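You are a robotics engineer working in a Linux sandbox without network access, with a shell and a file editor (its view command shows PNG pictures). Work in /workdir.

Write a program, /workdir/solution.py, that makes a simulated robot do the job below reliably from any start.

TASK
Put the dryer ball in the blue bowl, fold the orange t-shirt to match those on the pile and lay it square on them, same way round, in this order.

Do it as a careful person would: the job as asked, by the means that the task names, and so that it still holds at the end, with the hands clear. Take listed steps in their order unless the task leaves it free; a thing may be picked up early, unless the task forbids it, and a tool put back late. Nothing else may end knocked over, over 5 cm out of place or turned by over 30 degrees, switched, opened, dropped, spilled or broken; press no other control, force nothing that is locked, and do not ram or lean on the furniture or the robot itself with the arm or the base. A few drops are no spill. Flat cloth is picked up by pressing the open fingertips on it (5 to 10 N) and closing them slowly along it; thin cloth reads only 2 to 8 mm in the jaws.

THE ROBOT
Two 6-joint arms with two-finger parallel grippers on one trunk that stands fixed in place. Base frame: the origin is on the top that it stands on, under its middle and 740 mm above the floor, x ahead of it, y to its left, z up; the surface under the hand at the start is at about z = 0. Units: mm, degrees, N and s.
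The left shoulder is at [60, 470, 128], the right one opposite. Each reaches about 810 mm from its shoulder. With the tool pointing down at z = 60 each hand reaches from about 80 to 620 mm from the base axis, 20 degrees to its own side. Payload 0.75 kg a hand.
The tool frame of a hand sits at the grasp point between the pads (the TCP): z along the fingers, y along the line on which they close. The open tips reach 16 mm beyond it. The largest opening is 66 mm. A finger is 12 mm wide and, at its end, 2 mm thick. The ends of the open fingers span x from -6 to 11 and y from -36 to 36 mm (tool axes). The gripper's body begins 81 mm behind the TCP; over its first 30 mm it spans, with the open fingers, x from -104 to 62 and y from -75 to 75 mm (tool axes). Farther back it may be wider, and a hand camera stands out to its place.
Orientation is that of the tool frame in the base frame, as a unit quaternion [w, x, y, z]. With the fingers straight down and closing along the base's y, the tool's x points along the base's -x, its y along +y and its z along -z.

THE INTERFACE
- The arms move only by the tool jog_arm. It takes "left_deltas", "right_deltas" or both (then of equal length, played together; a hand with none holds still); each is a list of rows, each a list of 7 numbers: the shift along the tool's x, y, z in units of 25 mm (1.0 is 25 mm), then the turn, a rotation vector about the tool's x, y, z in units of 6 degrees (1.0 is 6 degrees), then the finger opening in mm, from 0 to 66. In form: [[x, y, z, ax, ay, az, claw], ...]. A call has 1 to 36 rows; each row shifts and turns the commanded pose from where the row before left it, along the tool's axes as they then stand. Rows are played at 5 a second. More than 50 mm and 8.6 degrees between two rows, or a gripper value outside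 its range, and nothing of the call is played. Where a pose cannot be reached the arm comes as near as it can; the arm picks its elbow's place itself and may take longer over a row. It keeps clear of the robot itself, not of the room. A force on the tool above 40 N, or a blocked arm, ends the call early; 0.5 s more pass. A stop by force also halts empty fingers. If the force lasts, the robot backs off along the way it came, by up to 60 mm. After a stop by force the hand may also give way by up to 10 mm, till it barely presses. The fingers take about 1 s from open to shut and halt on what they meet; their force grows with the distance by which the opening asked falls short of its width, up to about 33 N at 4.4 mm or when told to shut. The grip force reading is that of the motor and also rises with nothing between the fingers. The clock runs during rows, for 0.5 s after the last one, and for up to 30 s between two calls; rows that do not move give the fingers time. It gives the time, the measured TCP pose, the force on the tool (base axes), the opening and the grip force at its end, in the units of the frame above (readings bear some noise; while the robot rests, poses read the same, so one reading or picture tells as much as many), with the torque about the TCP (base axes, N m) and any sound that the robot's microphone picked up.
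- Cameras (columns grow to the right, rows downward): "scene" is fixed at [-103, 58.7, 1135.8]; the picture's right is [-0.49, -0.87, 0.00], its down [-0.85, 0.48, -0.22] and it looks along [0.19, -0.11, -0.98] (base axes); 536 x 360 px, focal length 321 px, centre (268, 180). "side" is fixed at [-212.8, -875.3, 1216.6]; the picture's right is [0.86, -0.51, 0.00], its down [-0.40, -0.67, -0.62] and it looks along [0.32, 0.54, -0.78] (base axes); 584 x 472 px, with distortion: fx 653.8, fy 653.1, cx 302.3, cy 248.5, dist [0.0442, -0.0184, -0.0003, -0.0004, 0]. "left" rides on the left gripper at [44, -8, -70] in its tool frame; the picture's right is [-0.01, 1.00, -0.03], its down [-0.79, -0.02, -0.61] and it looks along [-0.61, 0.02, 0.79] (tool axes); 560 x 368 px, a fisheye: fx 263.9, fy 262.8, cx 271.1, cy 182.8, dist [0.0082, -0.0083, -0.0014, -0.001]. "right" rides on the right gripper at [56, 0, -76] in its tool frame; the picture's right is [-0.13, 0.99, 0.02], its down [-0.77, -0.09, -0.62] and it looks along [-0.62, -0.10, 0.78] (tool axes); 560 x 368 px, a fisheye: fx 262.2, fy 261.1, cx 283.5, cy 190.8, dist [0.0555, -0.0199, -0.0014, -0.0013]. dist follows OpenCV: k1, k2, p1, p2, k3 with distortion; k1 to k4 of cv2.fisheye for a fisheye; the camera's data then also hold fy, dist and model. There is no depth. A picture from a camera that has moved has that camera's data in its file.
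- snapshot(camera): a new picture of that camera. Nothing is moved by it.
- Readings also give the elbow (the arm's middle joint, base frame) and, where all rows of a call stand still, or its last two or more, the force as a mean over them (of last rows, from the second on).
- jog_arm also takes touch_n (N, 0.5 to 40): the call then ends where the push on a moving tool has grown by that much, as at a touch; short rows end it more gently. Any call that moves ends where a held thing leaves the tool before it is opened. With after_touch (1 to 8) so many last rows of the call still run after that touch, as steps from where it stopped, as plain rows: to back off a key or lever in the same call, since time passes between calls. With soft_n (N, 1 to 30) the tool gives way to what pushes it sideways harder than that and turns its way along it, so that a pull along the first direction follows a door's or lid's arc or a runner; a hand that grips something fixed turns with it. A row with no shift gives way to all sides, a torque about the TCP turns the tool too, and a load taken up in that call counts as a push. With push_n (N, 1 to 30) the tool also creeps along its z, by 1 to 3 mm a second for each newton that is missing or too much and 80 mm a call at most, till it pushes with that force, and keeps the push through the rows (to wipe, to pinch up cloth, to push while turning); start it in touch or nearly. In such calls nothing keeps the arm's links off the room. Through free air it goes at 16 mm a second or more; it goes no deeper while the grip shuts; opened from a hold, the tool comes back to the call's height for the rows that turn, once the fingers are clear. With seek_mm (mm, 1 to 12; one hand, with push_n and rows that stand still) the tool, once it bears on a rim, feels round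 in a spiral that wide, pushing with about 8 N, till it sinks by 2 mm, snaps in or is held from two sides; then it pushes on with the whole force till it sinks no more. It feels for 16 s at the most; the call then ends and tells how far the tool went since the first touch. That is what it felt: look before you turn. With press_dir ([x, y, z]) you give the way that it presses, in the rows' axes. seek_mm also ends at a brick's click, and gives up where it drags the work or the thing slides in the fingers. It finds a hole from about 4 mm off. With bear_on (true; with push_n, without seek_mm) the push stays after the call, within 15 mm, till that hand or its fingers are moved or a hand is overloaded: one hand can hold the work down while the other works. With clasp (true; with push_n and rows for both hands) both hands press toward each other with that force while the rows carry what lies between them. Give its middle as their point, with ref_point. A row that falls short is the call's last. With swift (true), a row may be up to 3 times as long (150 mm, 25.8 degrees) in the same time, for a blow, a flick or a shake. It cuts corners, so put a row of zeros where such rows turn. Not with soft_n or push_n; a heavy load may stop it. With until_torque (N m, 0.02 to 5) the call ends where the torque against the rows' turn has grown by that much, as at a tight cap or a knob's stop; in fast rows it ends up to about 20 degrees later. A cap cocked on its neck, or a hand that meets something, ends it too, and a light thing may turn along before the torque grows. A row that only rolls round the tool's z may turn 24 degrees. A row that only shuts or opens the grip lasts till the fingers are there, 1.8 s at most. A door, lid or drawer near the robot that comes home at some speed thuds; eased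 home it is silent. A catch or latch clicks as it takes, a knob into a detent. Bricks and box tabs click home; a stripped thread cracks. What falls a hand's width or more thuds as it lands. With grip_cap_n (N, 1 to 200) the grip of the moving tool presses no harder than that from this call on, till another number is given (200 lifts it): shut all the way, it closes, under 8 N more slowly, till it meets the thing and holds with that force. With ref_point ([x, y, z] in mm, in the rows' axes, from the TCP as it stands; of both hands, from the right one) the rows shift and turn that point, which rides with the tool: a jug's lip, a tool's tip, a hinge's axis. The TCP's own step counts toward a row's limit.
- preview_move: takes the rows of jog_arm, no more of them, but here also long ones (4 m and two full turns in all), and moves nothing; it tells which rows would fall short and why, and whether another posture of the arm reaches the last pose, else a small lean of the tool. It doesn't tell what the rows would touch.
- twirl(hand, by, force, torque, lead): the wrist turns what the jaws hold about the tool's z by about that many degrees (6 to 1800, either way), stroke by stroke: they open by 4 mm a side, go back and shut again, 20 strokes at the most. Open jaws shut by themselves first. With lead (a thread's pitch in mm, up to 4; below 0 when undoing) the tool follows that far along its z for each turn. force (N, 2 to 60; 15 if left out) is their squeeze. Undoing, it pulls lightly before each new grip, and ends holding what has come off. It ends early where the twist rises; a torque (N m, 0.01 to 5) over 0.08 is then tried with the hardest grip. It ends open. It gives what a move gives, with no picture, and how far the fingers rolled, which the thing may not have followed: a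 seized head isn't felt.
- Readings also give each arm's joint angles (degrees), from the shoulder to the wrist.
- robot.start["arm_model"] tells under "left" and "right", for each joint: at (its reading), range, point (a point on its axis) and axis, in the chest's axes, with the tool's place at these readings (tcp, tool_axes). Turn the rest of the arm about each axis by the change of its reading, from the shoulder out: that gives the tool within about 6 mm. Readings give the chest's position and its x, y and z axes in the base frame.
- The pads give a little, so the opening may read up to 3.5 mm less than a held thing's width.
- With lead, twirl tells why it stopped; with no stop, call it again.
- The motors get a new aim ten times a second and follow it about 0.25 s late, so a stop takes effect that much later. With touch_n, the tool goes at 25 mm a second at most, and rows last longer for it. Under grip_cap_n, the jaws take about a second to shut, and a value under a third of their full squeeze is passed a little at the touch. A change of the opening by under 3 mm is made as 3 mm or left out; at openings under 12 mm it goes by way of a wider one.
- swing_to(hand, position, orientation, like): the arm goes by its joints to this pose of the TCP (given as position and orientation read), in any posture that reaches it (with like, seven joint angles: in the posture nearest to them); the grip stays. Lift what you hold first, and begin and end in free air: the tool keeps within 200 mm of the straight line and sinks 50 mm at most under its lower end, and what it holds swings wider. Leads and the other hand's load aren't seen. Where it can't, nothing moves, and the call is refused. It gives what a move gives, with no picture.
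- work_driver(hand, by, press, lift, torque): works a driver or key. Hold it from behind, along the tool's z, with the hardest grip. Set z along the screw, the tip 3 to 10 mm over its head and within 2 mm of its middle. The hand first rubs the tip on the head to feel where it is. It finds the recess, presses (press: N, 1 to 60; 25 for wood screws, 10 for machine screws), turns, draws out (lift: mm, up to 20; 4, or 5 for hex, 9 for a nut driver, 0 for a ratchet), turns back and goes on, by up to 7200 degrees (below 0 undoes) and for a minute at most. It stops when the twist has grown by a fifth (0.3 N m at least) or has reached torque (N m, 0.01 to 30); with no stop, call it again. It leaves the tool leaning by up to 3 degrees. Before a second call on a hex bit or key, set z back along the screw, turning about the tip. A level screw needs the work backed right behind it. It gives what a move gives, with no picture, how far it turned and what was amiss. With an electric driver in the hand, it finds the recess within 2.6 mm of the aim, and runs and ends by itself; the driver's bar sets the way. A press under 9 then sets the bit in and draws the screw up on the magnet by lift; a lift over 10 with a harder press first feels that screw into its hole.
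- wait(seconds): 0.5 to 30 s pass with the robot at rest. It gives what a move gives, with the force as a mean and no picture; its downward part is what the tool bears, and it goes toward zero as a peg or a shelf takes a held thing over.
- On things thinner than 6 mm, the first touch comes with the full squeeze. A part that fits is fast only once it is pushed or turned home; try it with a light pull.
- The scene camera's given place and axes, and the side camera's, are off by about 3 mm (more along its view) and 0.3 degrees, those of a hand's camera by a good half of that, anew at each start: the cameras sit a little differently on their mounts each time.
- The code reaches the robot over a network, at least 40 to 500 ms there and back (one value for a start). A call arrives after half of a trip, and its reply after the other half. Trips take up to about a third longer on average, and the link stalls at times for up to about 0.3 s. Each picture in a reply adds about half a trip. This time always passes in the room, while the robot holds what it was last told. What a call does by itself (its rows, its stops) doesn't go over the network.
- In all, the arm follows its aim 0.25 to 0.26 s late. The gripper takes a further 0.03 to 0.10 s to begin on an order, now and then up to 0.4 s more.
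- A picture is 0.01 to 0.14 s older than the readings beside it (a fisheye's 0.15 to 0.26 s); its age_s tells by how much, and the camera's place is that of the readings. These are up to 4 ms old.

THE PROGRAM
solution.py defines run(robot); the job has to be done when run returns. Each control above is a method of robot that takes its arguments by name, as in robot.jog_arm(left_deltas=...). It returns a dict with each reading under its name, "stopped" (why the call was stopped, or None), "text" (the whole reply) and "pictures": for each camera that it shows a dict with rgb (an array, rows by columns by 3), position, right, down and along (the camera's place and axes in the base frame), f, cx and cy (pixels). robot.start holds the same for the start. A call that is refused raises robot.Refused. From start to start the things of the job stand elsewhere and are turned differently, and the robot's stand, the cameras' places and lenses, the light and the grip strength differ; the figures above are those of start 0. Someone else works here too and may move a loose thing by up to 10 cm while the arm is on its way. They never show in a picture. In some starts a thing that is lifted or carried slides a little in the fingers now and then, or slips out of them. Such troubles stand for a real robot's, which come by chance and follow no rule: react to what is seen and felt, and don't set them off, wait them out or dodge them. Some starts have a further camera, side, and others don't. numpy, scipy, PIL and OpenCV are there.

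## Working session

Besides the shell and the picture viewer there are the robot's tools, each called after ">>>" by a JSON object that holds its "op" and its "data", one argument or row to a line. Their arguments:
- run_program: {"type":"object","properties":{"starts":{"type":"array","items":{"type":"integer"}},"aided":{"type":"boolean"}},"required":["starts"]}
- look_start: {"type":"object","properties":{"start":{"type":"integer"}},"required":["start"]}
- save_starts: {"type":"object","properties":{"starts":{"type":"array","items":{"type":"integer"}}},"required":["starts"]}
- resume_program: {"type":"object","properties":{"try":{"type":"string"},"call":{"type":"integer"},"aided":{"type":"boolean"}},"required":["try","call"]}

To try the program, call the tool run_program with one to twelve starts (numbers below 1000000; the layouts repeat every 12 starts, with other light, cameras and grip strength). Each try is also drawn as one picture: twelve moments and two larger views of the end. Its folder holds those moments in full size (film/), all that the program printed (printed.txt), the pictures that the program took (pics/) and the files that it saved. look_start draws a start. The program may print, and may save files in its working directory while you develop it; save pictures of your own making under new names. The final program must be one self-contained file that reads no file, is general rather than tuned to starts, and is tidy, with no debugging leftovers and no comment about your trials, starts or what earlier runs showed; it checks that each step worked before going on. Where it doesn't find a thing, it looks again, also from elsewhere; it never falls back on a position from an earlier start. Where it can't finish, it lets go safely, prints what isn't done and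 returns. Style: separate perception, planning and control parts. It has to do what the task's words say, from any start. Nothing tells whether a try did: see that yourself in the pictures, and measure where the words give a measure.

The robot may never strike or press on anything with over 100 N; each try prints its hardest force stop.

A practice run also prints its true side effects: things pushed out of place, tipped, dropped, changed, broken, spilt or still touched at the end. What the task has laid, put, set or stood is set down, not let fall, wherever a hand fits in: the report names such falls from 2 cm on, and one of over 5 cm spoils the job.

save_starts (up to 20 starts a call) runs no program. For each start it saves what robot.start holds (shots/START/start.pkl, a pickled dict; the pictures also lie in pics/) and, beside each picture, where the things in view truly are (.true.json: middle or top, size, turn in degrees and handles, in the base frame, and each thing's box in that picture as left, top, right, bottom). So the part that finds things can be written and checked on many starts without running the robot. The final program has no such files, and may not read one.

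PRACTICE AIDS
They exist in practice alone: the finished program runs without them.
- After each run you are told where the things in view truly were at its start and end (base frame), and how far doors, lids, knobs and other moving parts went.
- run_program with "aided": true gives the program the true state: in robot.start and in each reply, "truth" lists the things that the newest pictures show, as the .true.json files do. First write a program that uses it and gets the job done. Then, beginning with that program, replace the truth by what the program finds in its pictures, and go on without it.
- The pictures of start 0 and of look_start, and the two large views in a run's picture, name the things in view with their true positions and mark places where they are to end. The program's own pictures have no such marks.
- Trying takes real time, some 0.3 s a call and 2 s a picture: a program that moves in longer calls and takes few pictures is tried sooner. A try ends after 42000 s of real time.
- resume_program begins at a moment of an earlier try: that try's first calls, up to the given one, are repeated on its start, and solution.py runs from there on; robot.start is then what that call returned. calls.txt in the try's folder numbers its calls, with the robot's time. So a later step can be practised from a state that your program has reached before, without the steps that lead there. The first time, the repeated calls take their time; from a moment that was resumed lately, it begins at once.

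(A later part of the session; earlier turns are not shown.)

View /workdir/v/a.png

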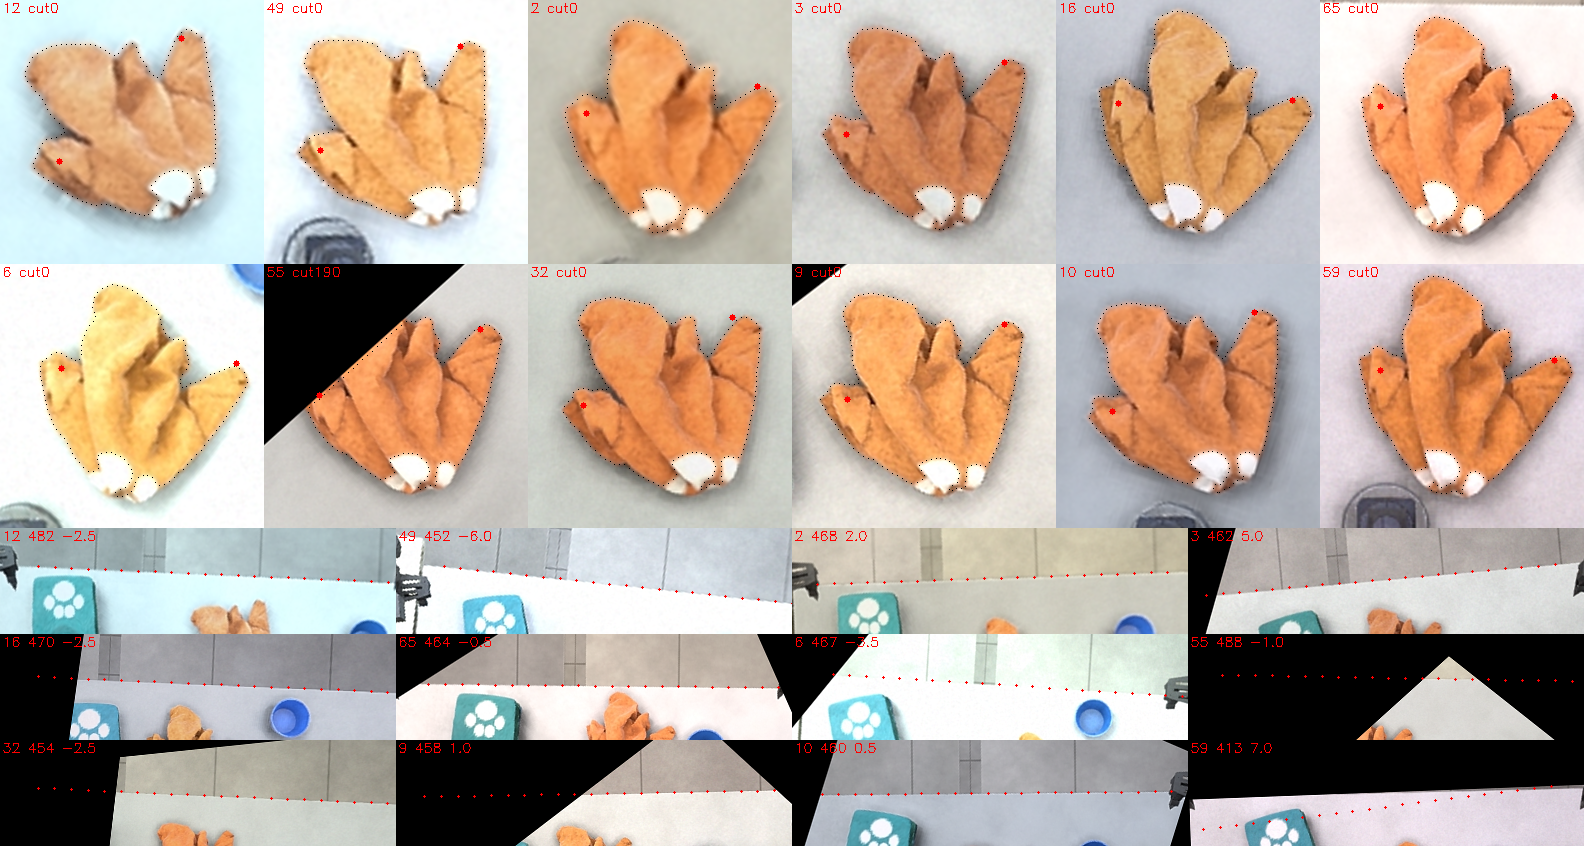

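```bash
cd /workdir && wc -l src/* exp.py && cat src/1_geometry.py src/2_perception.py
```

```text
  167 src/1_geometry.py
  356 src/2_perception.py
  267 src/3_planning.py
  186 src/4_control.py
  116 src/5_task.py
  118 src/x_base.py
   43 src/x_debug.py
   90 src/x_exp.py
   22 exp.py
 1365 total
"""Put the dryer ball in the bowl, then spread, fold and stack the orange t-shirt.

Lengths are in mm and angles in degrees. Places are given in the world frame: the base frame
as the scene camera sees it, with the table top at z = 0.
"""
from collections import namedtuple

import cv2
import numpy as np
from scipy import ndimage
from scipy.spatial import cKDTree
from scipy.spatial.transform import Rotation

# ======================================================================================
# Geometry
# ======================================================================================

HANDS = ("left", "right")
SIDE = {"left": 1, "right": -1}
SHOULDER = {"left": np.array([60.0, 470.0, 128.0]), "right": np.array([60.0, -470.0, 128.0])}
UPPER_ARM, FOREARM, WRIST_TO_TIP = 305.9, 300.0, 215.7
TCP_TO_TIP = np.array([0.0, 0.0, 16.0])
UP = np.array([0.0, 0.0, 1.0])
TRUNK_RADIUS, ARM_FOOT_RADIUS = 55.0, 100.0


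def unit(vector):
    return np.asarray(vector, float) / max(np.linalg.norm(vector), 1e-9)


def heading(angle):
    return np.array([np.cos(np.radians(angle)), np.sin(np.radians(angle))])


def bearing(vector):
    return float(np.degrees(np.arctan2(vector[1], vector[0])))


def wrapped(angle, period=360.0):
    return (angle + period / 2) % period - period / 2


def at_height(point, z):
    return np.array([point[0], point[1], z], float)


def tool(yaw, lean=0.0, toward=0.0):
    """Fingers down and turned by yaw; their tips then swung by lean toward a bearing."""
    x, y = heading(toward)
    return (Rotation.from_rotvec([lean * y, -lean * x, 0.0], degrees=True)
            * Rotation.from_euler("yz", [180.0, yaw], degrees=True))


def yaw_of(turn):
    x, y, _, _ = turn.as_quat()
    return wrapped(-2 * np.degrees(np.arctan2(x, y)))


def reach(hand, points):
    return np.linalg.norm(np.asarray(points)[..., :2] - SHOULDER[hand][:2], axis=-1)


def reach_bearing(hand, point):
    return bearing(np.asarray(point)[:2] - SHOULDER[hand][:2])


class Frame:
    """A place and a direction on the table, with coordinates along it and to its left."""

    def __init__(self, origin, angle):
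        self.origin = np.array(origin[:2], float)
        self.angle = float(wrapped(angle))
        self.along, self.across = heading(angle), heading(angle + 90)

    def point(self, along, across, z=0.0):
        return at_height(self.origin + along * self.along + across * self.across, z)

    def to_world(self, points):
        return self.origin + np.asarray(points, float) @ np.array([self.along, self.across])

    def to_local(self, points):
        return self.turned_in(np.asarray(points, float)[..., :2] - self.origin)

    def turned_in(self, vectors):
        return vectors @ np.array([self.along, self.across]).T


class Posture:
    """The elbow-up posture of an arm for a pose of its fingertips."""

    def __init__(self, hand, tip, turn):
        _, closing, fingers = turn.as_matrix().T
        shoulder = SHOULDER[hand]
        wrist = np.asarray(tip, float) - WRIST_TO_TIP * fingers
        span = wrist - shoulder
        self.stretch = float(np.linalg.norm(span))
        length = min(self.stretch, UPPER_ARM + FOREARM - 0.1)
        rise = np.arctan2(span[2], np.hypot(span[0], span[1]))
        upper = rise + np.arccos((UPPER_ARM**2 + length**2 - FOREARM**2) / (2 * UPPER_ARM * length))
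        outward = unit(at_height(span, 0))
        hinge = np.cross(UP, outward)
        elbow = shoulder + UPPER_ARM * (np.cos(upper) * outward + np.sin(upper) * UP)
        forearm = unit(wrist - elbow)
        wrist_hinge = unit(np.cross(forearm, fingers))
        self.upper_arm_rise = np.degrees(upper)
        self.wrist_bend = np.degrees(np.arccos(np.clip(forearm @ fingers, -1, 1)))
        self.roll = np.degrees(np.arctan2(np.cross(wrist_hinge, closing) @ fingers,
                                          wrist_hinge @ closing))
        self.axes = np.array([UP, hinge, hinge, forearm, wrist_hinge, fingers])
        self.pivots = np.array([shoulder, shoulder, elbow, wrist, wrist, wrist])

    def feasible(self):
        return (self.stretch < 592 and self.upper_arm_rise > 10 and 8 < self.wrist_bend < 123
                and abs(self.roll) < 172)

    def twists(self):
        """The hand's twist (turn, shift) for an offset of each joint and of the arm's foot."""
        return np.block([[self.axes.T, np.zeros((3, 3))],
                         [np.cross(self.pivots, self.axes).T, np.eye(3)]])


class Picture:
    """An image together with the model of the camera that took it."""

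    def __init__(self, data):
        self.rgb = np.asarray(data["rgb"], np.float32)
        self.position = np.array(data["position"], float)
        self.axes = np.array([data["right"], data["down"], data["along"]], float)
        self.focal = np.array([data["f"], data.get("fy", data["f"])], float)
        self.centre = np.array([data["cx"], data["cy"]], float) - 0.5
        self.fisheye = data.get("model") == "fisheye"
        self.dist = np.array(data.get("dist", np.zeros(5)), float)

    def displace(self, spin, shift):
        self.position = self.position + shift + np.cross(spin, self.position)
        self.axes = Rotation.from_rotvec(spin).apply(self.axes)

    def project(self, points):
        """Pixels of the points; far outside the image for those that the lens does not show."""
        x, y, z = np.moveaxis((np.asarray(points, float) - self.position) @ self.axes.T, -1, 0)
        k = self.dist
        radius = np.maximum(np.hypot(x, y), 1e-9)
        angle = np.arctan2(radius, z)
        if self.fisheye:
            scale = angle * np.polyval([*k[3::-1], 1.0], angle**2) / radius
            a, b = x * scale, y * scale
        else:
            x, y = x / np.maximum(z, 1.0), y / np.maximum(z, 1.0)
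            r2 = x * x + y * y
            scale = 1 + r2 * (k[0] + r2 * (k[1] + r2 * k[4]))
            a = x * scale + 2 * k[2] * x * y + k[3] * (r2 + 2 * x * x)
            b = y * scale + 2 * k[3] * x * y + k[2] * (r2 + 2 * y * y)
        pixels = np.stack([a, b], -1) * self.focal + self.centre
        return np.where((angle < 0.98)[..., None], pixels, -1e4)

    def shows(self, pixels, margin=2):
        size = np.array(self.rgb.shape[1::-1])
        return np.all((pixels >= margin) & (pixels <= size - 1 - margin), axis=-1)

    def rays(self, pixels):
        points = ((np.asarray(pixels, float) - self.centre) / self.focal).reshape(-1, 1, 2)
        undistort = cv2.fisheye.undistortPoints if self.fisheye else cv2.undistortPoints
        flat = undistort(points, np.eye(3), self.dist).reshape(-1, 2)
        rays = np.column_stack([flat, np.ones(len(flat))]) @ self.axes
        return rays / np.linalg.norm(rays, axis=1, keepdims=True)


# ======================================================================================
# Perception
# ======================================================================================

CELL = 2.0
GRID_ORIGIN = np.array([-240.0, -620.0])
GRID = GRID_ORIGIN + CELL * np.moveaxis(np.indices((430, 620)), 0, -1)
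CLOTH_LEVEL, BOWL_RIM, PILE_TOP = 4.0, 40.0, 60.0

Outline = namedtuple("Outline", "points normals")
Round = namedtuple("Round", "centre radius")
Box = namedtuple("Box", "frame length width")
Body = namedtuple("Body", "frame width match")


def sampled(image, pixels):
    pixels = pixels.astype(np.float32)
    return cv2.remap(image, pixels[..., 0], pixels[..., 1], cv2.INTER_LINEAR)


def level_points(xs, ys, z):
    x, y = np.meshgrid(xs, ys, indexing="ij")
    return np.dstack([x, y, np.full(x.shape, z)]).astype(float)


def balanced(picture):
    """The image relative to the table's colour: that of the pale, grey spots between the arms."""
    pixels = picture.project(level_points(range(-150, 440, 10), range(-520, 520, 10), 0))
    colours = sampled(picture.rgb, pixels)[picture.shows(pixels)]
    colours = colours[np.ptp(colours, axis=1) < 0.3 * colours.max(axis=1)]
    if len(colours) < 10:
        return picture.rgb / 190
    light = colours.sum(axis=1)
    return picture.rgb / np.median(colours[light > 0.7 * np.percentile(light, 97)], axis=0)


def from_above(picture, z):
    """The picture redrawn on the grid for things at height z, and the cells that it shows."""
    pixels = picture.project(np.dstack([GRID, np.full(GRID.shape[:2], z)]))
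    return sampled(balanced(picture), pixels), picture.shows(pixels)


def pale(colours, least):
    return (colours.min(axis=-1) > least) & (np.ptp(colours, axis=-1) < 0.22 * colours.max(axis=-1))


def deep_blue(colours):
    red, green, blue = np.moveaxis(colours, -1, 0)
    return (blue > 1.35 * red + 0.05) & (blue > 1.2 * green) & (blue > 0.35)


def teal(colours):
    red, green, blue = np.moveaxis(colours, -1, 0)
    return (green > 1.3 * red + 0.05) & (blue > 1.2 * red) & (blue < 1.3 * green)


def orange(colours):
    """Where the colours are at least half way from the table's to the shirt's."""
    red, green, blue = np.moveaxis(colours, -1, 0)
    warmth = (red - blue) / (red + 0.05)
    core = (warmth > 0.33) & (red > 1.1 * green) & (red > 0.6)
    level = np.median(warmth[core]) if core.sum() > 50 else 0.6
    return (warmth > 0.5 * level) & (red > green) & (red > 0.25)


def largest(mask):
    labels, count = ndimage.label(mask)
    return labels == 1 + np.argmax(np.bincount(labels.ravel())[1:]) if count else mask


def border(mask, smoothing=1.5):
    """The outer border of a mask's largest part as (row, column), with its outward normals."""
    contours, _ = cv2.findContours(mask.astype(np.uint8), cv2.RETR_EXTERNAL, cv2.CHAIN_APPROX_NONE)
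    cells = max(contours, key=cv2.contourArea)[:, 0, ::-1].astype(float)
    tangents = ndimage.gaussian_filter1d(cells, 2.5 * smoothing, axis=0, order=1, mode="wrap")
    normals = tangents[:, ::-1] * [1, -1]
    normals /= np.maximum(np.linalg.norm(normals, axis=1, keepdims=True), 1e-9)
    cells = ndimage.gaussian_filter1d(cells, smoothing, axis=0, mode="wrap")
    return Outline(cells + 0.5 * normals, normals)


def outline_of(mask):
    cells, normals = border(mask)
    return Outline(GRID_ORIGIN + CELL * cells, normals)


def area(mask):
    return mask.sum() * CELL**2


def whole_patch(mask, seen, least_area):
    """The largest patch of a mask with its holes filled, unless it is small or partly unseen."""
    patch = ndimage.binary_fill_holes(largest(ndimage.binary_opening(mask & seen, iterations=2)))
    cut_off = (ndimage.binary_dilation(patch, iterations=2) & ~seen).any()
    return None if cut_off or area(patch) < least_area else patch


def box_around(mask, toward):
    """The rectangle that a mask's straight edges follow, its length roughly toward a bearing."""
    points, normals = outline_of(mask)
    facing = np.degrees(np.arctan2(normals[:, 1], normals[:, 0]))
    angle = cv2.minAreaRect(points.astype(np.float32))[2]
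    for _ in range(3):
        misses = wrapped(facing - angle, 90)
        angle += np.average(misses, weights=np.exp(-(misses / 14) ** 2))
    frame = Frame((0, 0), toward + wrapped(angle - toward, 90))
    low, high = np.percentile(frame.to_local(points), [2, 98], axis=0)
    return Box(Frame(frame.to_world((low + high) / 2), frame.angle), *(high - low))


def ball_rims(picture, image, centres, radius, step):
    """The image's values, every step degrees, round the outlines of balls at these centres."""
    sight = centres - picture.position
    first = np.cross(sight, [0.0, 1.0, 0.0])
    first, second = (v / np.linalg.norm(v, axis=1, keepdims=True)
                     for v in (first, np.cross(sight, first)))
    cos, sin = heading(np.arange(0, 360, step))[..., None]
    spokes = cos * first[:, None] + sin * second[:, None]
    return sampled(image, picture.project(centres[:, None] + radius * spokes))


def roundness(picture, colours, centres, radius, band, step):
    """The share of each ball's outline that shows as an edge between pale colours."""
    inner, rim, outer, beyond = (ball_rims(picture, colours, centres, radius + offset, step)
                                 for offset in (-band, 0, band, 13))
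    across = np.sum((inner - outer) ** 2, axis=2)
    along = np.sum((np.roll(rim, 1, axis=1) - np.roll(rim, -1, axis=1)) ** 2, axis=2)
    along *= (2.5 * band / (radius * np.radians(step))) ** 2
    edges = (across - along) / (across + along + 0.025**2)
    return np.mean(edges * (pale(inner, 0.45) & pale(outer, 0.35) & pale(beyond, 0.4)), axis=1)


def fit_ball(picture, colours, rough):
    band = max(2.0, 1.3 * np.linalg.norm(rough - picture.position) / picture.focal[0])
    near, fits = np.arange(-8, 8.1, 1.0), []
    for radius in np.arange(23.0, 31.0):
        centres = level_points(rough[0] + near, rough[1] + near, radius).reshape(-1, 3)
        scores = roundness(picture, colours, centres, radius, band, 7.5)
        fits.append((scores.max(), Round(centres[np.argmax(scores), :2], radius)))
    return max(fits, key=lambda fit: fit[0])


def find_ball(picture, expected=None):
    """The ball on the open table. Where it is expected, a fainter outline will do."""
    colours = cv2.GaussianBlur(balanced(picture), (0, 0), 1.0)
    centres = level_points(range(-160, 480, 5), range(-560, 560, 5), 26).reshape(-1, 3)
    centres = centres[(np.abs(centres[:, 1]) < 380) | (centres[:, 0] > 160)]
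    centres = centres[np.linalg.norm(centres[:, :2], axis=1) > TRUNK_RADIUS + 20]
    plain = pale(colours, 0.7).astype(np.float32)
    centres = centres[ball_rims(picture, plain, centres, 10, 45).mean(axis=1) > 0.8]
    if not len(centres):
        return None
    centres, fits = centres[np.argsort(-roundness(picture, colours, centres, 26, 3.5, 15))], []
    while len(centres) and len(fits) < 7:
        fits.append(fit_ball(picture, colours, centres[0]))
        centres = centres[np.linalg.norm(centres - centres[0], axis=1) > 11]
    score, ball = max(fits, key=lambda fit: fit[0])
    log("   ball", round(float(score), 2), ball.centre); find_ball.fits = fits
    likely = expected is not None and np.linalg.norm(ball.centre - expected) < 35
    return ball if score > (0.22 if likely else 0.42) else None


def find_bowl(picture):
    colours, seen = from_above(picture, BOWL_RIM)
    patch = whole_patch(deep_blue(colours), seen, 4000)
    if patch is None:
        return None
    centre, radius = cv2.minEnclosingCircle(outline_of(patch).points.astype(np.float32))
    hull = cv2.contourArea(cv2.convexHull(GRID[patch].astype(np.float32)))
    return Round(np.array(centre), radius) if hull > 0.75 * np.pi * radius**2 else None


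def holds_ball(picture, bowl):
    colours, _ = from_above(picture, BOWL_RIM)
    inside = np.linalg.norm(GRID - bowl.centre, axis=-1) < bowl.radius - 6
    return area(ndimage.binary_opening(pale(colours, 0.7) & inside, iterations=3)) > 800


def find_pile(picture):
    """The pile's top shirt, with its frame pointing from the collar to the fold."""
    colours, seen = from_above(picture, PILE_TOP)
    stack = whole_patch(teal(colours), seen, 30000)
    if stack is None:
        return None
    light = colours[..., 1]
    top = whole_patch(stack & (light > 0.75 * np.median(light[stack])), seen, 28000)
    if top is None or area(top & pale(colours, 0.7)) < 500:
        return None
    toward_print = GRID[top & pale(colours, 0.7)].mean(axis=0) - GRID[top].mean(axis=0)
    pile = box_around(top, bearing(toward_print))
    return pile if area(top) > 0.87 * pile.length * pile.width else None


def find_front_edge(picture):
    """A frame on the table's front edge, pointing outward."""
    colours = balanced(picture)
    distances, angles = np.arange(380, 600, 2), np.arange(-10, 10.1, 0.5)
    votes = np.zeros((len(angles), len(distances)))
    for row, angle in zip(votes, angles):
        points = level_points(distances, range(-500, 500, 8), 0)
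        points[..., :2] = Frame((0, 0), angle).to_world(points[..., :2])
        pixels = picture.project(points)
        strip, seen = sampled(colours, pixels), picture.shows(pixels)
        step = np.abs(strip[6:] - strip[:-6]).max(axis=2)
        valid = seen[6:] & seen[:-6] & pale(strip[:-6], 0.7)
        row[3:-3] = (np.tanh(step / 0.1) * valid).sum(axis=1) / (valid.sum(axis=1) + 30)
    votes = ndimage.gaussian_filter(votes, 1.0)
    angle, distance = np.unravel_index(np.argmax(votes), votes.shape)
    edge = Frame(distances[distance] * heading(angles[angle]), angles[angle])
    log("   edge", round(votes.max(), 2))
    return edge if votes.max() > 0.35 else None


class Shirt:
    """The orange shirt from above. Later pictures fill in what the earlier ones do not show."""

    def __init__(self, pictures, z=CLOTH_LEVEL):
        cloth, white, known = np.zeros((3, *GRID.shape[:2]), bool)
        near = (np.abs(GRID[..., 1]) < 590) & (GRID[..., 0] > -150)
        for picture in pictures:
            colours, seen = from_above(picture, z)
            fresh = seen & (colours.max(axis=2) > 0.45) & ~ndimage.binary_erosion(known, iterations=2)
            cloth |= fresh & orange(colours * near[..., None])
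            white |= fresh & pale(colours, 0.85)
            known |= fresh
        cloth = largest(ndimage.binary_opening(cloth))
        self.mask = ndimage.binary_fill_holes(cloth)
        self.area = area(self.mask)
        self.printed = self.mask & white
        self.outline = outline_of(self.mask) if self.mask.any() else None
        unknown = ndimage.binary_opening(~known & ~self.mask, iterations=8)
        self.cut_off = GRID[self.mask & ndimage.binary_dilation(unknown, iterations=3)]


def shirt_edge_rays(picture):
    """Rays of a hand camera to where the shirt borders on the bare table."""
    colours = cv2.GaussianBlur(balanced(picture), (0, 0), 1.0)
    cloth = ndimage.binary_opening(orange(colours), iterations=2)
    table = pale(colours, 0.55) & ~cloth
    edge = cloth & ~ndimage.binary_erosion(cloth, border_value=1)
    edge &= ndimage.binary_dilation(ndimage.binary_erosion(table, iterations=2), iterations=5)
    pixels = np.argwhere(edge)[::3, ::-1]
    return picture.rays(pixels) if len(pixels) else np.zeros((0, 3))


def fit_body(outline, widths=(265, 345), length=200):
    """The hem and the two sides next to it: a frame at the hem's middle, toward the neck."""
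    steps = np.linalg.norm(outline.points - np.roll(outline.points, 1, axis=0), axis=1)
    best = None
    for angle in np.arange(0.0, 360.0, 1.0):
        frame = Frame((0, 0), angle)
        along, across = frame.to_local(outline.points).T
        facing = frame.turned_in(outline.normals)
        hem = (facing[:, 0] < -0.85) & (along < along.min() + 40)
        if hem.sum() < 20:
            continue
        start = np.median(along[hem])
        beside = along < start + length
        sides = [beside & (sign * facing[:, 1] > 0.85) for sign in (1, -1)]
        if min(side.sum() for side in sides) < 15:
            continue
        left, right = (np.median(across[side]) for side in sides)
        if not widths[0] < left - right < widths[1]:
            continue
        stray = beside & ((across > left + 20) | (across < right - 20))
        misses = np.select([hem, *sides], [along - start, across - left, across - right], 1e3)
        matched = steps @ np.where(stray, -1.0, 1 / (1 + (misses / 10) ** 2))
        match = matched / (left - right + 2 * length)
        if best is None or match > best.match:
            best = Body(Frame(frame.point(start, (left + right) / 2), angle), left - right, match)
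    return best


def find_sleeves(outline):
    """Frames at the two cuffs of a heap, pointing out of the sleeves.

    A dropped shirt fans out between two straight flanks, and each of them ends in a sleeve.
    """
    def flank_length(angle):
        out = outline.points @ heading(angle)
        return np.sum((out > out.max() - 12) & (outline.normals @ heading(angle) > 0.9))

    lengths = {angle: flank_length(angle) for angle in range(0, 360, 4)}
    flanks = max(((angle, (angle + spread) % 360) for angle in lengths for spread in range(96, 144, 4)),
                 key=lambda pair: lengths[pair[0]] * lengths[pair[1]])
    cuffs = []
    for angle, sign in zip(flanks, (1, -1)):
        frame = Frame((0, 0), angle - 90 * sign)
        along, out = (frame.to_local(outline.points) * [1, sign]).T
        end = along[out > out.max() - 32].max()
        cuffs.append(Frame(frame.point(end, sign * (out.max() - 23)), frame.angle))
    return cuffs


def farthest(outline, direction, among=None):
    """The outline's farthest point in a direction."""
    points = outline.points if among is None else outline.points[among]
    return points[np.argmax(points @ direction)]


class Calibration:
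    """Running estimate of how an arm's true place differs from its readings."""

    def __init__(self, hand):
        self.hand = hand
        self.offsets = np.zeros(9)
        spread = np.r_[np.radians([0.6, 0.5, 0.7, 2.0, 2.0, 2.0]), 7.0, 7.0, 7.0]
        self.information = np.diag(spread**-2.0)

    def error(self, tip, turn):
        """The turn about the origin and the shift that lead from a reading to the true pose."""
        return (Posture(self.hand, tip, turn).twists() @ self.offsets).reshape(2, 3)

    def corrected(self, tip, turn, sign=1):
        """The true pose for a pose as read; with sign -1, the reading for a true pose."""
        spin, shift = sign * self.error(tip, turn)
        return tip + shift + np.cross(spin, tip), Rotation.from_rotvec(spin) * turn

    def observe_height(self, tip, turn, z, spread=1.5):
        """Take in that the fingertips, read at this pose, are truly at height z."""
        slope = np.r_[np.cross(tip, UP), UP] @ Posture(self.hand, tip, turn).twists()
        self.information += np.outer(slope, slope) / spread**2
        miss = z - tip[2] - slope @ self.offsets
        self.offsets += np.linalg.solve(self.information, slope * miss / spread**2)

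    def observe_outline(self, tip, turn, eye, rays, outline, z=CLOTH_LEVEL, spread=2.5):
        """Take in that rays of the hand camera, as read, truly end on a known outline."""
        twists = Posture(self.hand, tip, turn).twists()
        tree = cKDTree(outline.points)
        rays = rays[rays[:, 2] < -0.45]
        if len(rays) < 20:
            return
        offsets = self.offsets
        for tolerance in (25, 18, 12, 8, 6, 5, 5):
            spin, shift = np.split(twists @ offsets, 2)
            origin, turned = eye + shift + np.cross(spin, eye), Rotation.from_rotvec(spin).apply(rays)
            ranges = (z - origin[2]) / turned[:, 2]
            points = origin + turned * ranges[:, None]
            gaps, nearest = tree.query(points[:, :2])
            normals = outline.normals[nearest]
            misses = np.sum((points[:, :2] - outline.points[nearest]) * normals, axis=1)
            slant = -np.sum(normals * turned[:, :2], axis=1) / turned[:, 2]
            pull = np.column_stack([normals, slant])
            slopes = np.hstack([np.cross(points, pull), pull]) @ twists
            # Points within a few cm of each other share their error, so they count as one.
            crowd = cKDTree(points).query_ball_point(points, 25.0, return_length=True)
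            weights = 1 / (crowd * spread**2 * (1 + 4 * slant**2) * (1 + (gaps / tolerance) ** 2) ** 2)
            gained = slopes.T @ (weights[:, None] * slopes)
            offsets = offsets - np.linalg.solve(
                self.information + gained,
                slopes.T @ (weights * misses) + self.information @ (offsets - self.offsets))
        log("   cal", self.hand, round(np.median(gaps), 1), np.degrees(offsets[:6]), offsets[6:])
        if np.median(gaps) < 5:
            self.offsets, self.information = offsets, self.information + gained
```

```bash
cd /workdir && cat src/3_planning.py
```

```text
# ======================================================================================
# Planning
# ======================================================================================

WIDE_OPEN = 66.0
TRAVEL_HEIGHT = 110.0

Waypoint = namedtuple("Waypoint", "tip turn opening speed", defaults=(None, None, None, 220.0))
Grip = namedtuple("Grip", "spot turn opening slide", defaults=((0.0, 0.0),))

# Half of a spread t-shirt's outline, from the middle of its hem to the middle of its neck.
SHIRT_SHAPE = np.array([(0, 0), (0, 160), (245, 160), (245, 190), (315, 235), (385, 135), (420, 60),
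                        (410, 0)], float)


def nearest_hand(point):
    return min(HANDS, key=lambda hand: reach(hand, point))


def yaw_closing_along(hand, point, direction, roll=0.0):
    """Of the two yaws that close the fingers along a bearing, the one nearer to a wrist roll."""
    wanted = reach_bearing(hand, point) + roll
    return wanted + wrapped(direction - 90 - wanted, 180)


def within_reach(hand, tip, turn, spare=0.0):
    """The turn, leaned outward no more than the arm needs to reach the tip; None if it can't."""
    x, y = heading(reach_bearing(hand, tip))
    for lean in range(0, 100, 2):
        leaning = Rotation.from_rotvec([lean * y, -lean * x, 0.0], degrees=True) * turn
        if Posture(hand, tip + spare * np.array([x, y, 0.0]), leaning).feasible():
            return leaning
    return None


def share_out(things, places):
    """Give one of two things to each hand, so that the arms do not cross."""
    def effort(hands):
        return sum(reach(hand, place) ** 2 for hand, place in zip(hands, places))
    return dict(zip(min((HANDS, HANDS[::-1]), key=effort), things))


def parked(hand):
    tip = SHOULDER[hand] + [280, 30 * SIDE[hand], 70]
    return Waypoint(tip, tool(reach_bearing(hand, tip)))


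def viewpoint(hand, point, height=390.0):
    """A pose from which the hand's camera sees a point from above, clear of the fingers."""
    yaw = reach_bearing(hand, point) + 150 * SIDE[hand]
    turn = tool(yaw, 20, yaw + 180)
    tip = at_height(point + 30 * heading(yaw), height) + turn.apply([-50.0, 0.0, 88.0])
    return Waypoint(tip, turn, WIDE_OPEN)


def route(hand, start, goal, height=TRAVEL_HEIGHT):
    """Up, across and down again; in front of the trunk, and without winding the wrist up."""
    first, last = (at_height(end.tip, max(end.tip[2], height)) for end in (start, goal))
    middle = (first + last) / 2
    if first[1] * last[1] < 0:
        middle[0] = max(middle[0], 170)
    roll = np.mean([wrapped(yaw_of(end.turn) - reach_bearing(hand, end.tip)) for end in (start, goal)])
    return [Waypoint(first, speed=goal.speed),
            Waypoint(middle, tool(reach_bearing(hand, middle) + roll), goal.opening, goal.speed),
            goal._replace(tip=last), goal._replace(speed=min(goal.speed, 170))]


class Room:
    """The free room on the table."""

    def __init__(self, edge, bowl, pile):
        self.edge = edge
        rounds = [bowl, Round(np.zeros(2), TRUNK_RADIUS),
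                  *(Round(SHOULDER[hand][:2], ARM_FOOT_RADIUS) for hand in HANDS)]
        self.centres, self.radii = (np.array(part) for part in zip(*rounds))
        self.pile = pile

    def clearance(self, points):
        """The distance to the nearest thing that stands on the table; negative inside it."""
        rounds = np.linalg.norm(points[..., None, :] - self.centres, axis=-1) - self.radii
        beyond = np.abs(self.pile.frame.to_local(points)) - np.array(self.pile[1:]) / 2 - 8
        pile = np.linalg.norm(np.maximum(beyond, 0), axis=-1) + np.minimum(beyond.max(axis=-1), 0)
        return np.minimum(rounds.min(axis=-1), pile)

    def overhang(self, points):
        return self.edge.to_local(points)[..., 0]

    def handover_spot(self, shirt):
        """A free spot that both hands reach."""
        free = np.minimum.reduce([self.clearance(GRID), -self.overhang(GRID) - 20, GRID[..., 0] - 60,
                                  CELL * ndimage.distance_transform_edt(~shirt.mask)])
        stretch = np.maximum(*(reach(hand, GRID) for hand in HANDS))
        merit = np.minimum(free, 65) - 0.02 * stretch - 0.4 * np.maximum(stretch - 570, 0)
        return GRID[np.unravel_index(np.argmax(merit), merit.shape)]

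    def lane(self, x):
        """The free stretch across the table, as its lowest and highest y, at a distance ahead."""
        ys = np.arange(-300.0, 301.0, 4.0)
        points = level_points(x + np.arange(-50, 51, 25), ys, 0)[..., :2]
        free = ys[largest(self.clearance(points).min(axis=0) > 10)]
        return free[0], free[-1]

    def folding_place(self):
        """Where the spread shirt fits best across the table: a frame from its hem to its neck."""
        half = np.concatenate([np.linspace(a, b, 5) for a, b in zip(SHIRT_SHAPE, SHIRT_SHAPE[1:])])
        shape = np.concatenate([half, half * [1, -1]])
        body, top = shape[:, 0] < 245, shape[:, 0] > 350
        margins, weights = np.where(top, 12, 24), np.where(top, 0.3, 1.0)

        def cost(frame):
            points = frame.to_world(shape)
            crowding = weights @ np.maximum(margins - self.clearance(points), 0) ** 2
            overhang = np.where(body, 1.0, 0.15) @ np.maximum(self.overhang(points) + 25, 0) ** 2
            askew = 1.5 * (frame.angle - 90) ** 2 + 0.1 * frame.point(185, 0)[1] ** 2
            return crowding + overhang + askew

        return min((Frame((x, y), angle) for x in range(190, 340, 6) for y in range(-270, -100, 6)
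                    for angle in range(74, 107, 2)), key=cost)


def sleeve_grips(shirt):
    cuffs = find_sleeves(shirt.outline)
    grips = {}
    for hand, cuff in share_out(cuffs, [cuff.origin for cuff in cuffs]).items():
        spot = cuff.to_world((-28, 0))
        grips[hand] = Grip(spot, tool(yaw_closing_along(hand, spot, cuff.angle + 90, -50)), 50.0)
    return grips


def stretch_paths(grips, room):
    """Hold the shirt up by its sleeves, then draw it on to the table toward the robot."""
    low, high = room.lane(150)
    middle = np.clip((max(low, room.lane(340)[0]) + min(high, room.lane(340)[1])) / 2, -60, 60)
    centre = np.mean([grip.spot for grip in grips.values()], axis=0)
    paths = {}
    for hand, grip in grips.items():
        wide = middle + 215 * SIDE[hand]
        end = np.clip(wide, low + 25, high - 25)
        yaw = yaw_of(grip.turn)
        turn = tool(yaw + np.clip(wrapped(-90 - yaw), -35, 35), 20, -70 * SIDE[hand])
        paths[hand] = [Waypoint(at_height(centre + 1.2 * (grip.spot - centre), 150))]
        paths[hand] += [Waypoint(np.array(tip, float), turn) for tip in (
            (330, wide, 340), (440, wide, 320), (380, wide, 180), (230, (wide + end) / 2, 105),
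            (160, end, 65), (150, end, 15))]
    return paths


def hem_grips(shirt, body):
    frame, spots = body.frame, []
    near_hem = frame.to_local(shirt.outline.points)[:, 0] < 80
    for side in (1, -1):
        corner = farthest(shirt.outline, side * frame.across - frame.along, near_hem)
        spots.append(corner + 11 * frame.along - 17 * side * frame.across)
    return {hand: Grip(spot, tool(yaw_closing_along(hand, spot, frame.angle)), 34.0)
            for hand, spot in share_out(spots, spots).items()}


def spread_paths(grips, body, face_up, place, stride=45):
    """Lift the shirt by its hem and turn it; then swing its neck out and lay it face down."""
    left, right = (grips[hand].spot for hand in HANDS)
    half = np.linalg.norm(left - right) / 2
    left_side = np.sign((left - right) @ body.frame.across) * (-1 if face_up else 1)
    first, last = (wrapped(bearing(line) - 90) for line in (left - right, left_side * place.across))
    across = {hand: half * left_side * SIDE[hand] for hand in HANDS}
    turns = {hand: tool(yaw_of(grips[hand].turn) + last - first) for hand in HANDS}

    for farthest_out in range(400, 200, -10):
        stretched = {hand: within_reach(hand, place.point(farthest_out, across[hand], 445),
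                                        turns[hand], spare=22) for hand in HANDS}
        if None not in stretched.values():
            break
    lift, lay = {}, {}
    for hand in HANDS:
        def held(centre, share, z):
            frame = Frame(centre, first + share * (last - first))
            return Waypoint(frame.point(0, half * SIDE[hand], z),
                            tool(yaw_of(grips[hand].turn) + share * (last - first)))

        def laid(along, z, turn, speed=230.0):
            return Waypoint(place.point(along, across[hand], z), turn, speed=speed)

        pivot = place.point(farthest_out - 3 * stride, 0)
        lift[hand] = [held((left + right) / 2 + 25 * body.frame.along, 0, 200),
                      *(held(pivot, share, 480) for share in (0, 1 / 3, 2 / 3, 1)),
                      laid(farthest_out - 3 * stride, 445, stretched[hand], 60)]
        lay[hand] = [laid(farthest_out, 445, stretched[hand], 5.1 * stride),
                     laid(farthest_out, 445 - 2 * stride, stretched[hand], 5.1 * stride),
                     laid(min(farthest_out, 310), 250, turns[hand]), laid(190, 130, turns[hand]),
                     laid(28, 35, turns[hand]), laid(20, 12, turns[hand])]
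    return lift, lay


def turn_over(start, end, height, turn, tilt=0.0):
    """An arch from start to end, on which the fingertips swing round to point back."""
    x, y = heading(bearing(start - end))
    path = []
    for angle in range(30, 181, 30):
        cos, sin = heading(angle)
        swing = Rotation.from_rotvec(tilt * np.clip((angle - 30) / 130, 0, 1) * np.array([y, -x, 0]),
                                     degrees=True)
        path.append(Waypoint(start + (end - start) * (1 - cos) / 2 + height * sin * UP,
                             swing * turn, speed=130))
    return path


def edge_grip(hand, edge, outward, depth, beyond, lean=0.0, roll=0.0):
    """One finger stays on the cloth, depth inside an edge; the other sweeps the edge up to it."""
    spot = edge[:2] + outward * (beyond - depth) / 2
    yaw = yaw_closing_along(hand, spot, bearing(outward), roll)
    return Grip(spot, tool(yaw, lean, yaw), depth + beyond, -outward * (depth + beyond) / 2)


def side_fold(shirt, frame, side, width, room):
    """Grips at the hem and the sleeve of one side, and the paths that fold that side in."""
    along, out = (frame.to_local(shirt.outline.points) * [1, side]).T
    usable = (along > 220) & (room.clearance(shirt.outline.points) > 12)
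    cuff = np.argmax(np.where(usable, out - 0.1 * np.abs(along - 310), 0))
    overhang = max(room.overhang(shirt.outline.points[cuff]) + 14, 0)
    holds = [(30, out[np.abs(along - 30) < 10].max(), 20, 10, 14),
             (along[cuff] - 4, out[cuff] - overhang, 30, 6, 18)]
    grips, paths = {}, {}
    for hand, (at, edge, depth, beyond, z) in share_out(
            holds, [frame.point(hold[0], 0) for hold in holds]).items():
        grips[hand] = edge_grip(hand, frame.point(at, side * edge), side * frame.across, depth, beyond)
        flap = edge - depth - width / 2
        paths[hand] = turn_over(frame.point(at, side * (width / 2 + flap), 4),
                                frame.point(at, side * (width / 2 - flap), z),
                                0.85 * flap, grips[hand].turn, tilt=50)
    return grips, paths


def half_fold(shirt, strip, length, at=14, rise=0.75):
    """Grips at the hem end of the strip, and the paths that lay it over toward the collar."""
    frame = Frame(strip.frame.point(-strip.length / 2, 0), strip.frame.angle)
    along, across = frame.to_local(shirt.outline.points).T
    crease = along.max() - length + 12
    grips, paths = {}, {}
    for hand in HANDS:
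        side = SIDE[hand]
        edge = (side * across[np.abs(along - at - 6) < 10]).max()
        point = frame.point(at, side * edge)
        lean = np.clip(np.degrees(np.arcsin((reach(hand, point) - 572) / WRIST_TO_TIP)), 25, 42)
        grips[hand] = edge_grip(hand, point, side * frame.across, 22, 10, lean)
        paths[hand] = turn_over(frame.point(at, side * (edge - 22), 4),
                                frame.point(2 * crease - at, side * (edge - 22), 28),
                                rise * (crease - at), grips[hand].turn)
    return grips, paths


def stacking(hand, parcel, pile, depth=24, tilt=35):
    """A grip on the fold of the parcel, which lies face down, and its path on to the pile."""
    grip = edge_grip(hand, parcel.frame.point(-parcel.length / 2, 0), -parcel.frame.along, depth, 12,
                     roll=80)
    yaw = yaw_of(grip.turn) + wrapped(pile.frame.angle - parcel.frame.angle)
    frame = Frame(pile.frame.point(-parcel.length / 2, 0), pile.frame.angle)
    hang = parcel.length - depth / 2
    high = PILE_TOP + hang + 30
    path = [Waypoint(parcel.frame.point(40 - parcel.length / 2, 0, 120), speed=130),
            Waypoint(parcel.frame.point(0, 0, high), speed=130),
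            Waypoint(frame.point(-30, 0, high), tool(yaw), speed=130)]
    for along, z, share in ((-0.14, 0.97, 0), (0.3, 0.75, 0.3), (0.65, 0.42, 0.7), (0.93, 0.17, 1),
                            (1, 0.07, 1)):
        path.append(Waypoint(frame.point(along * hang, 0, PILE_TOP + z * hang),
                             tool(yaw, tilt * share, frame.angle + 180), speed=110))
    return grip, path
```

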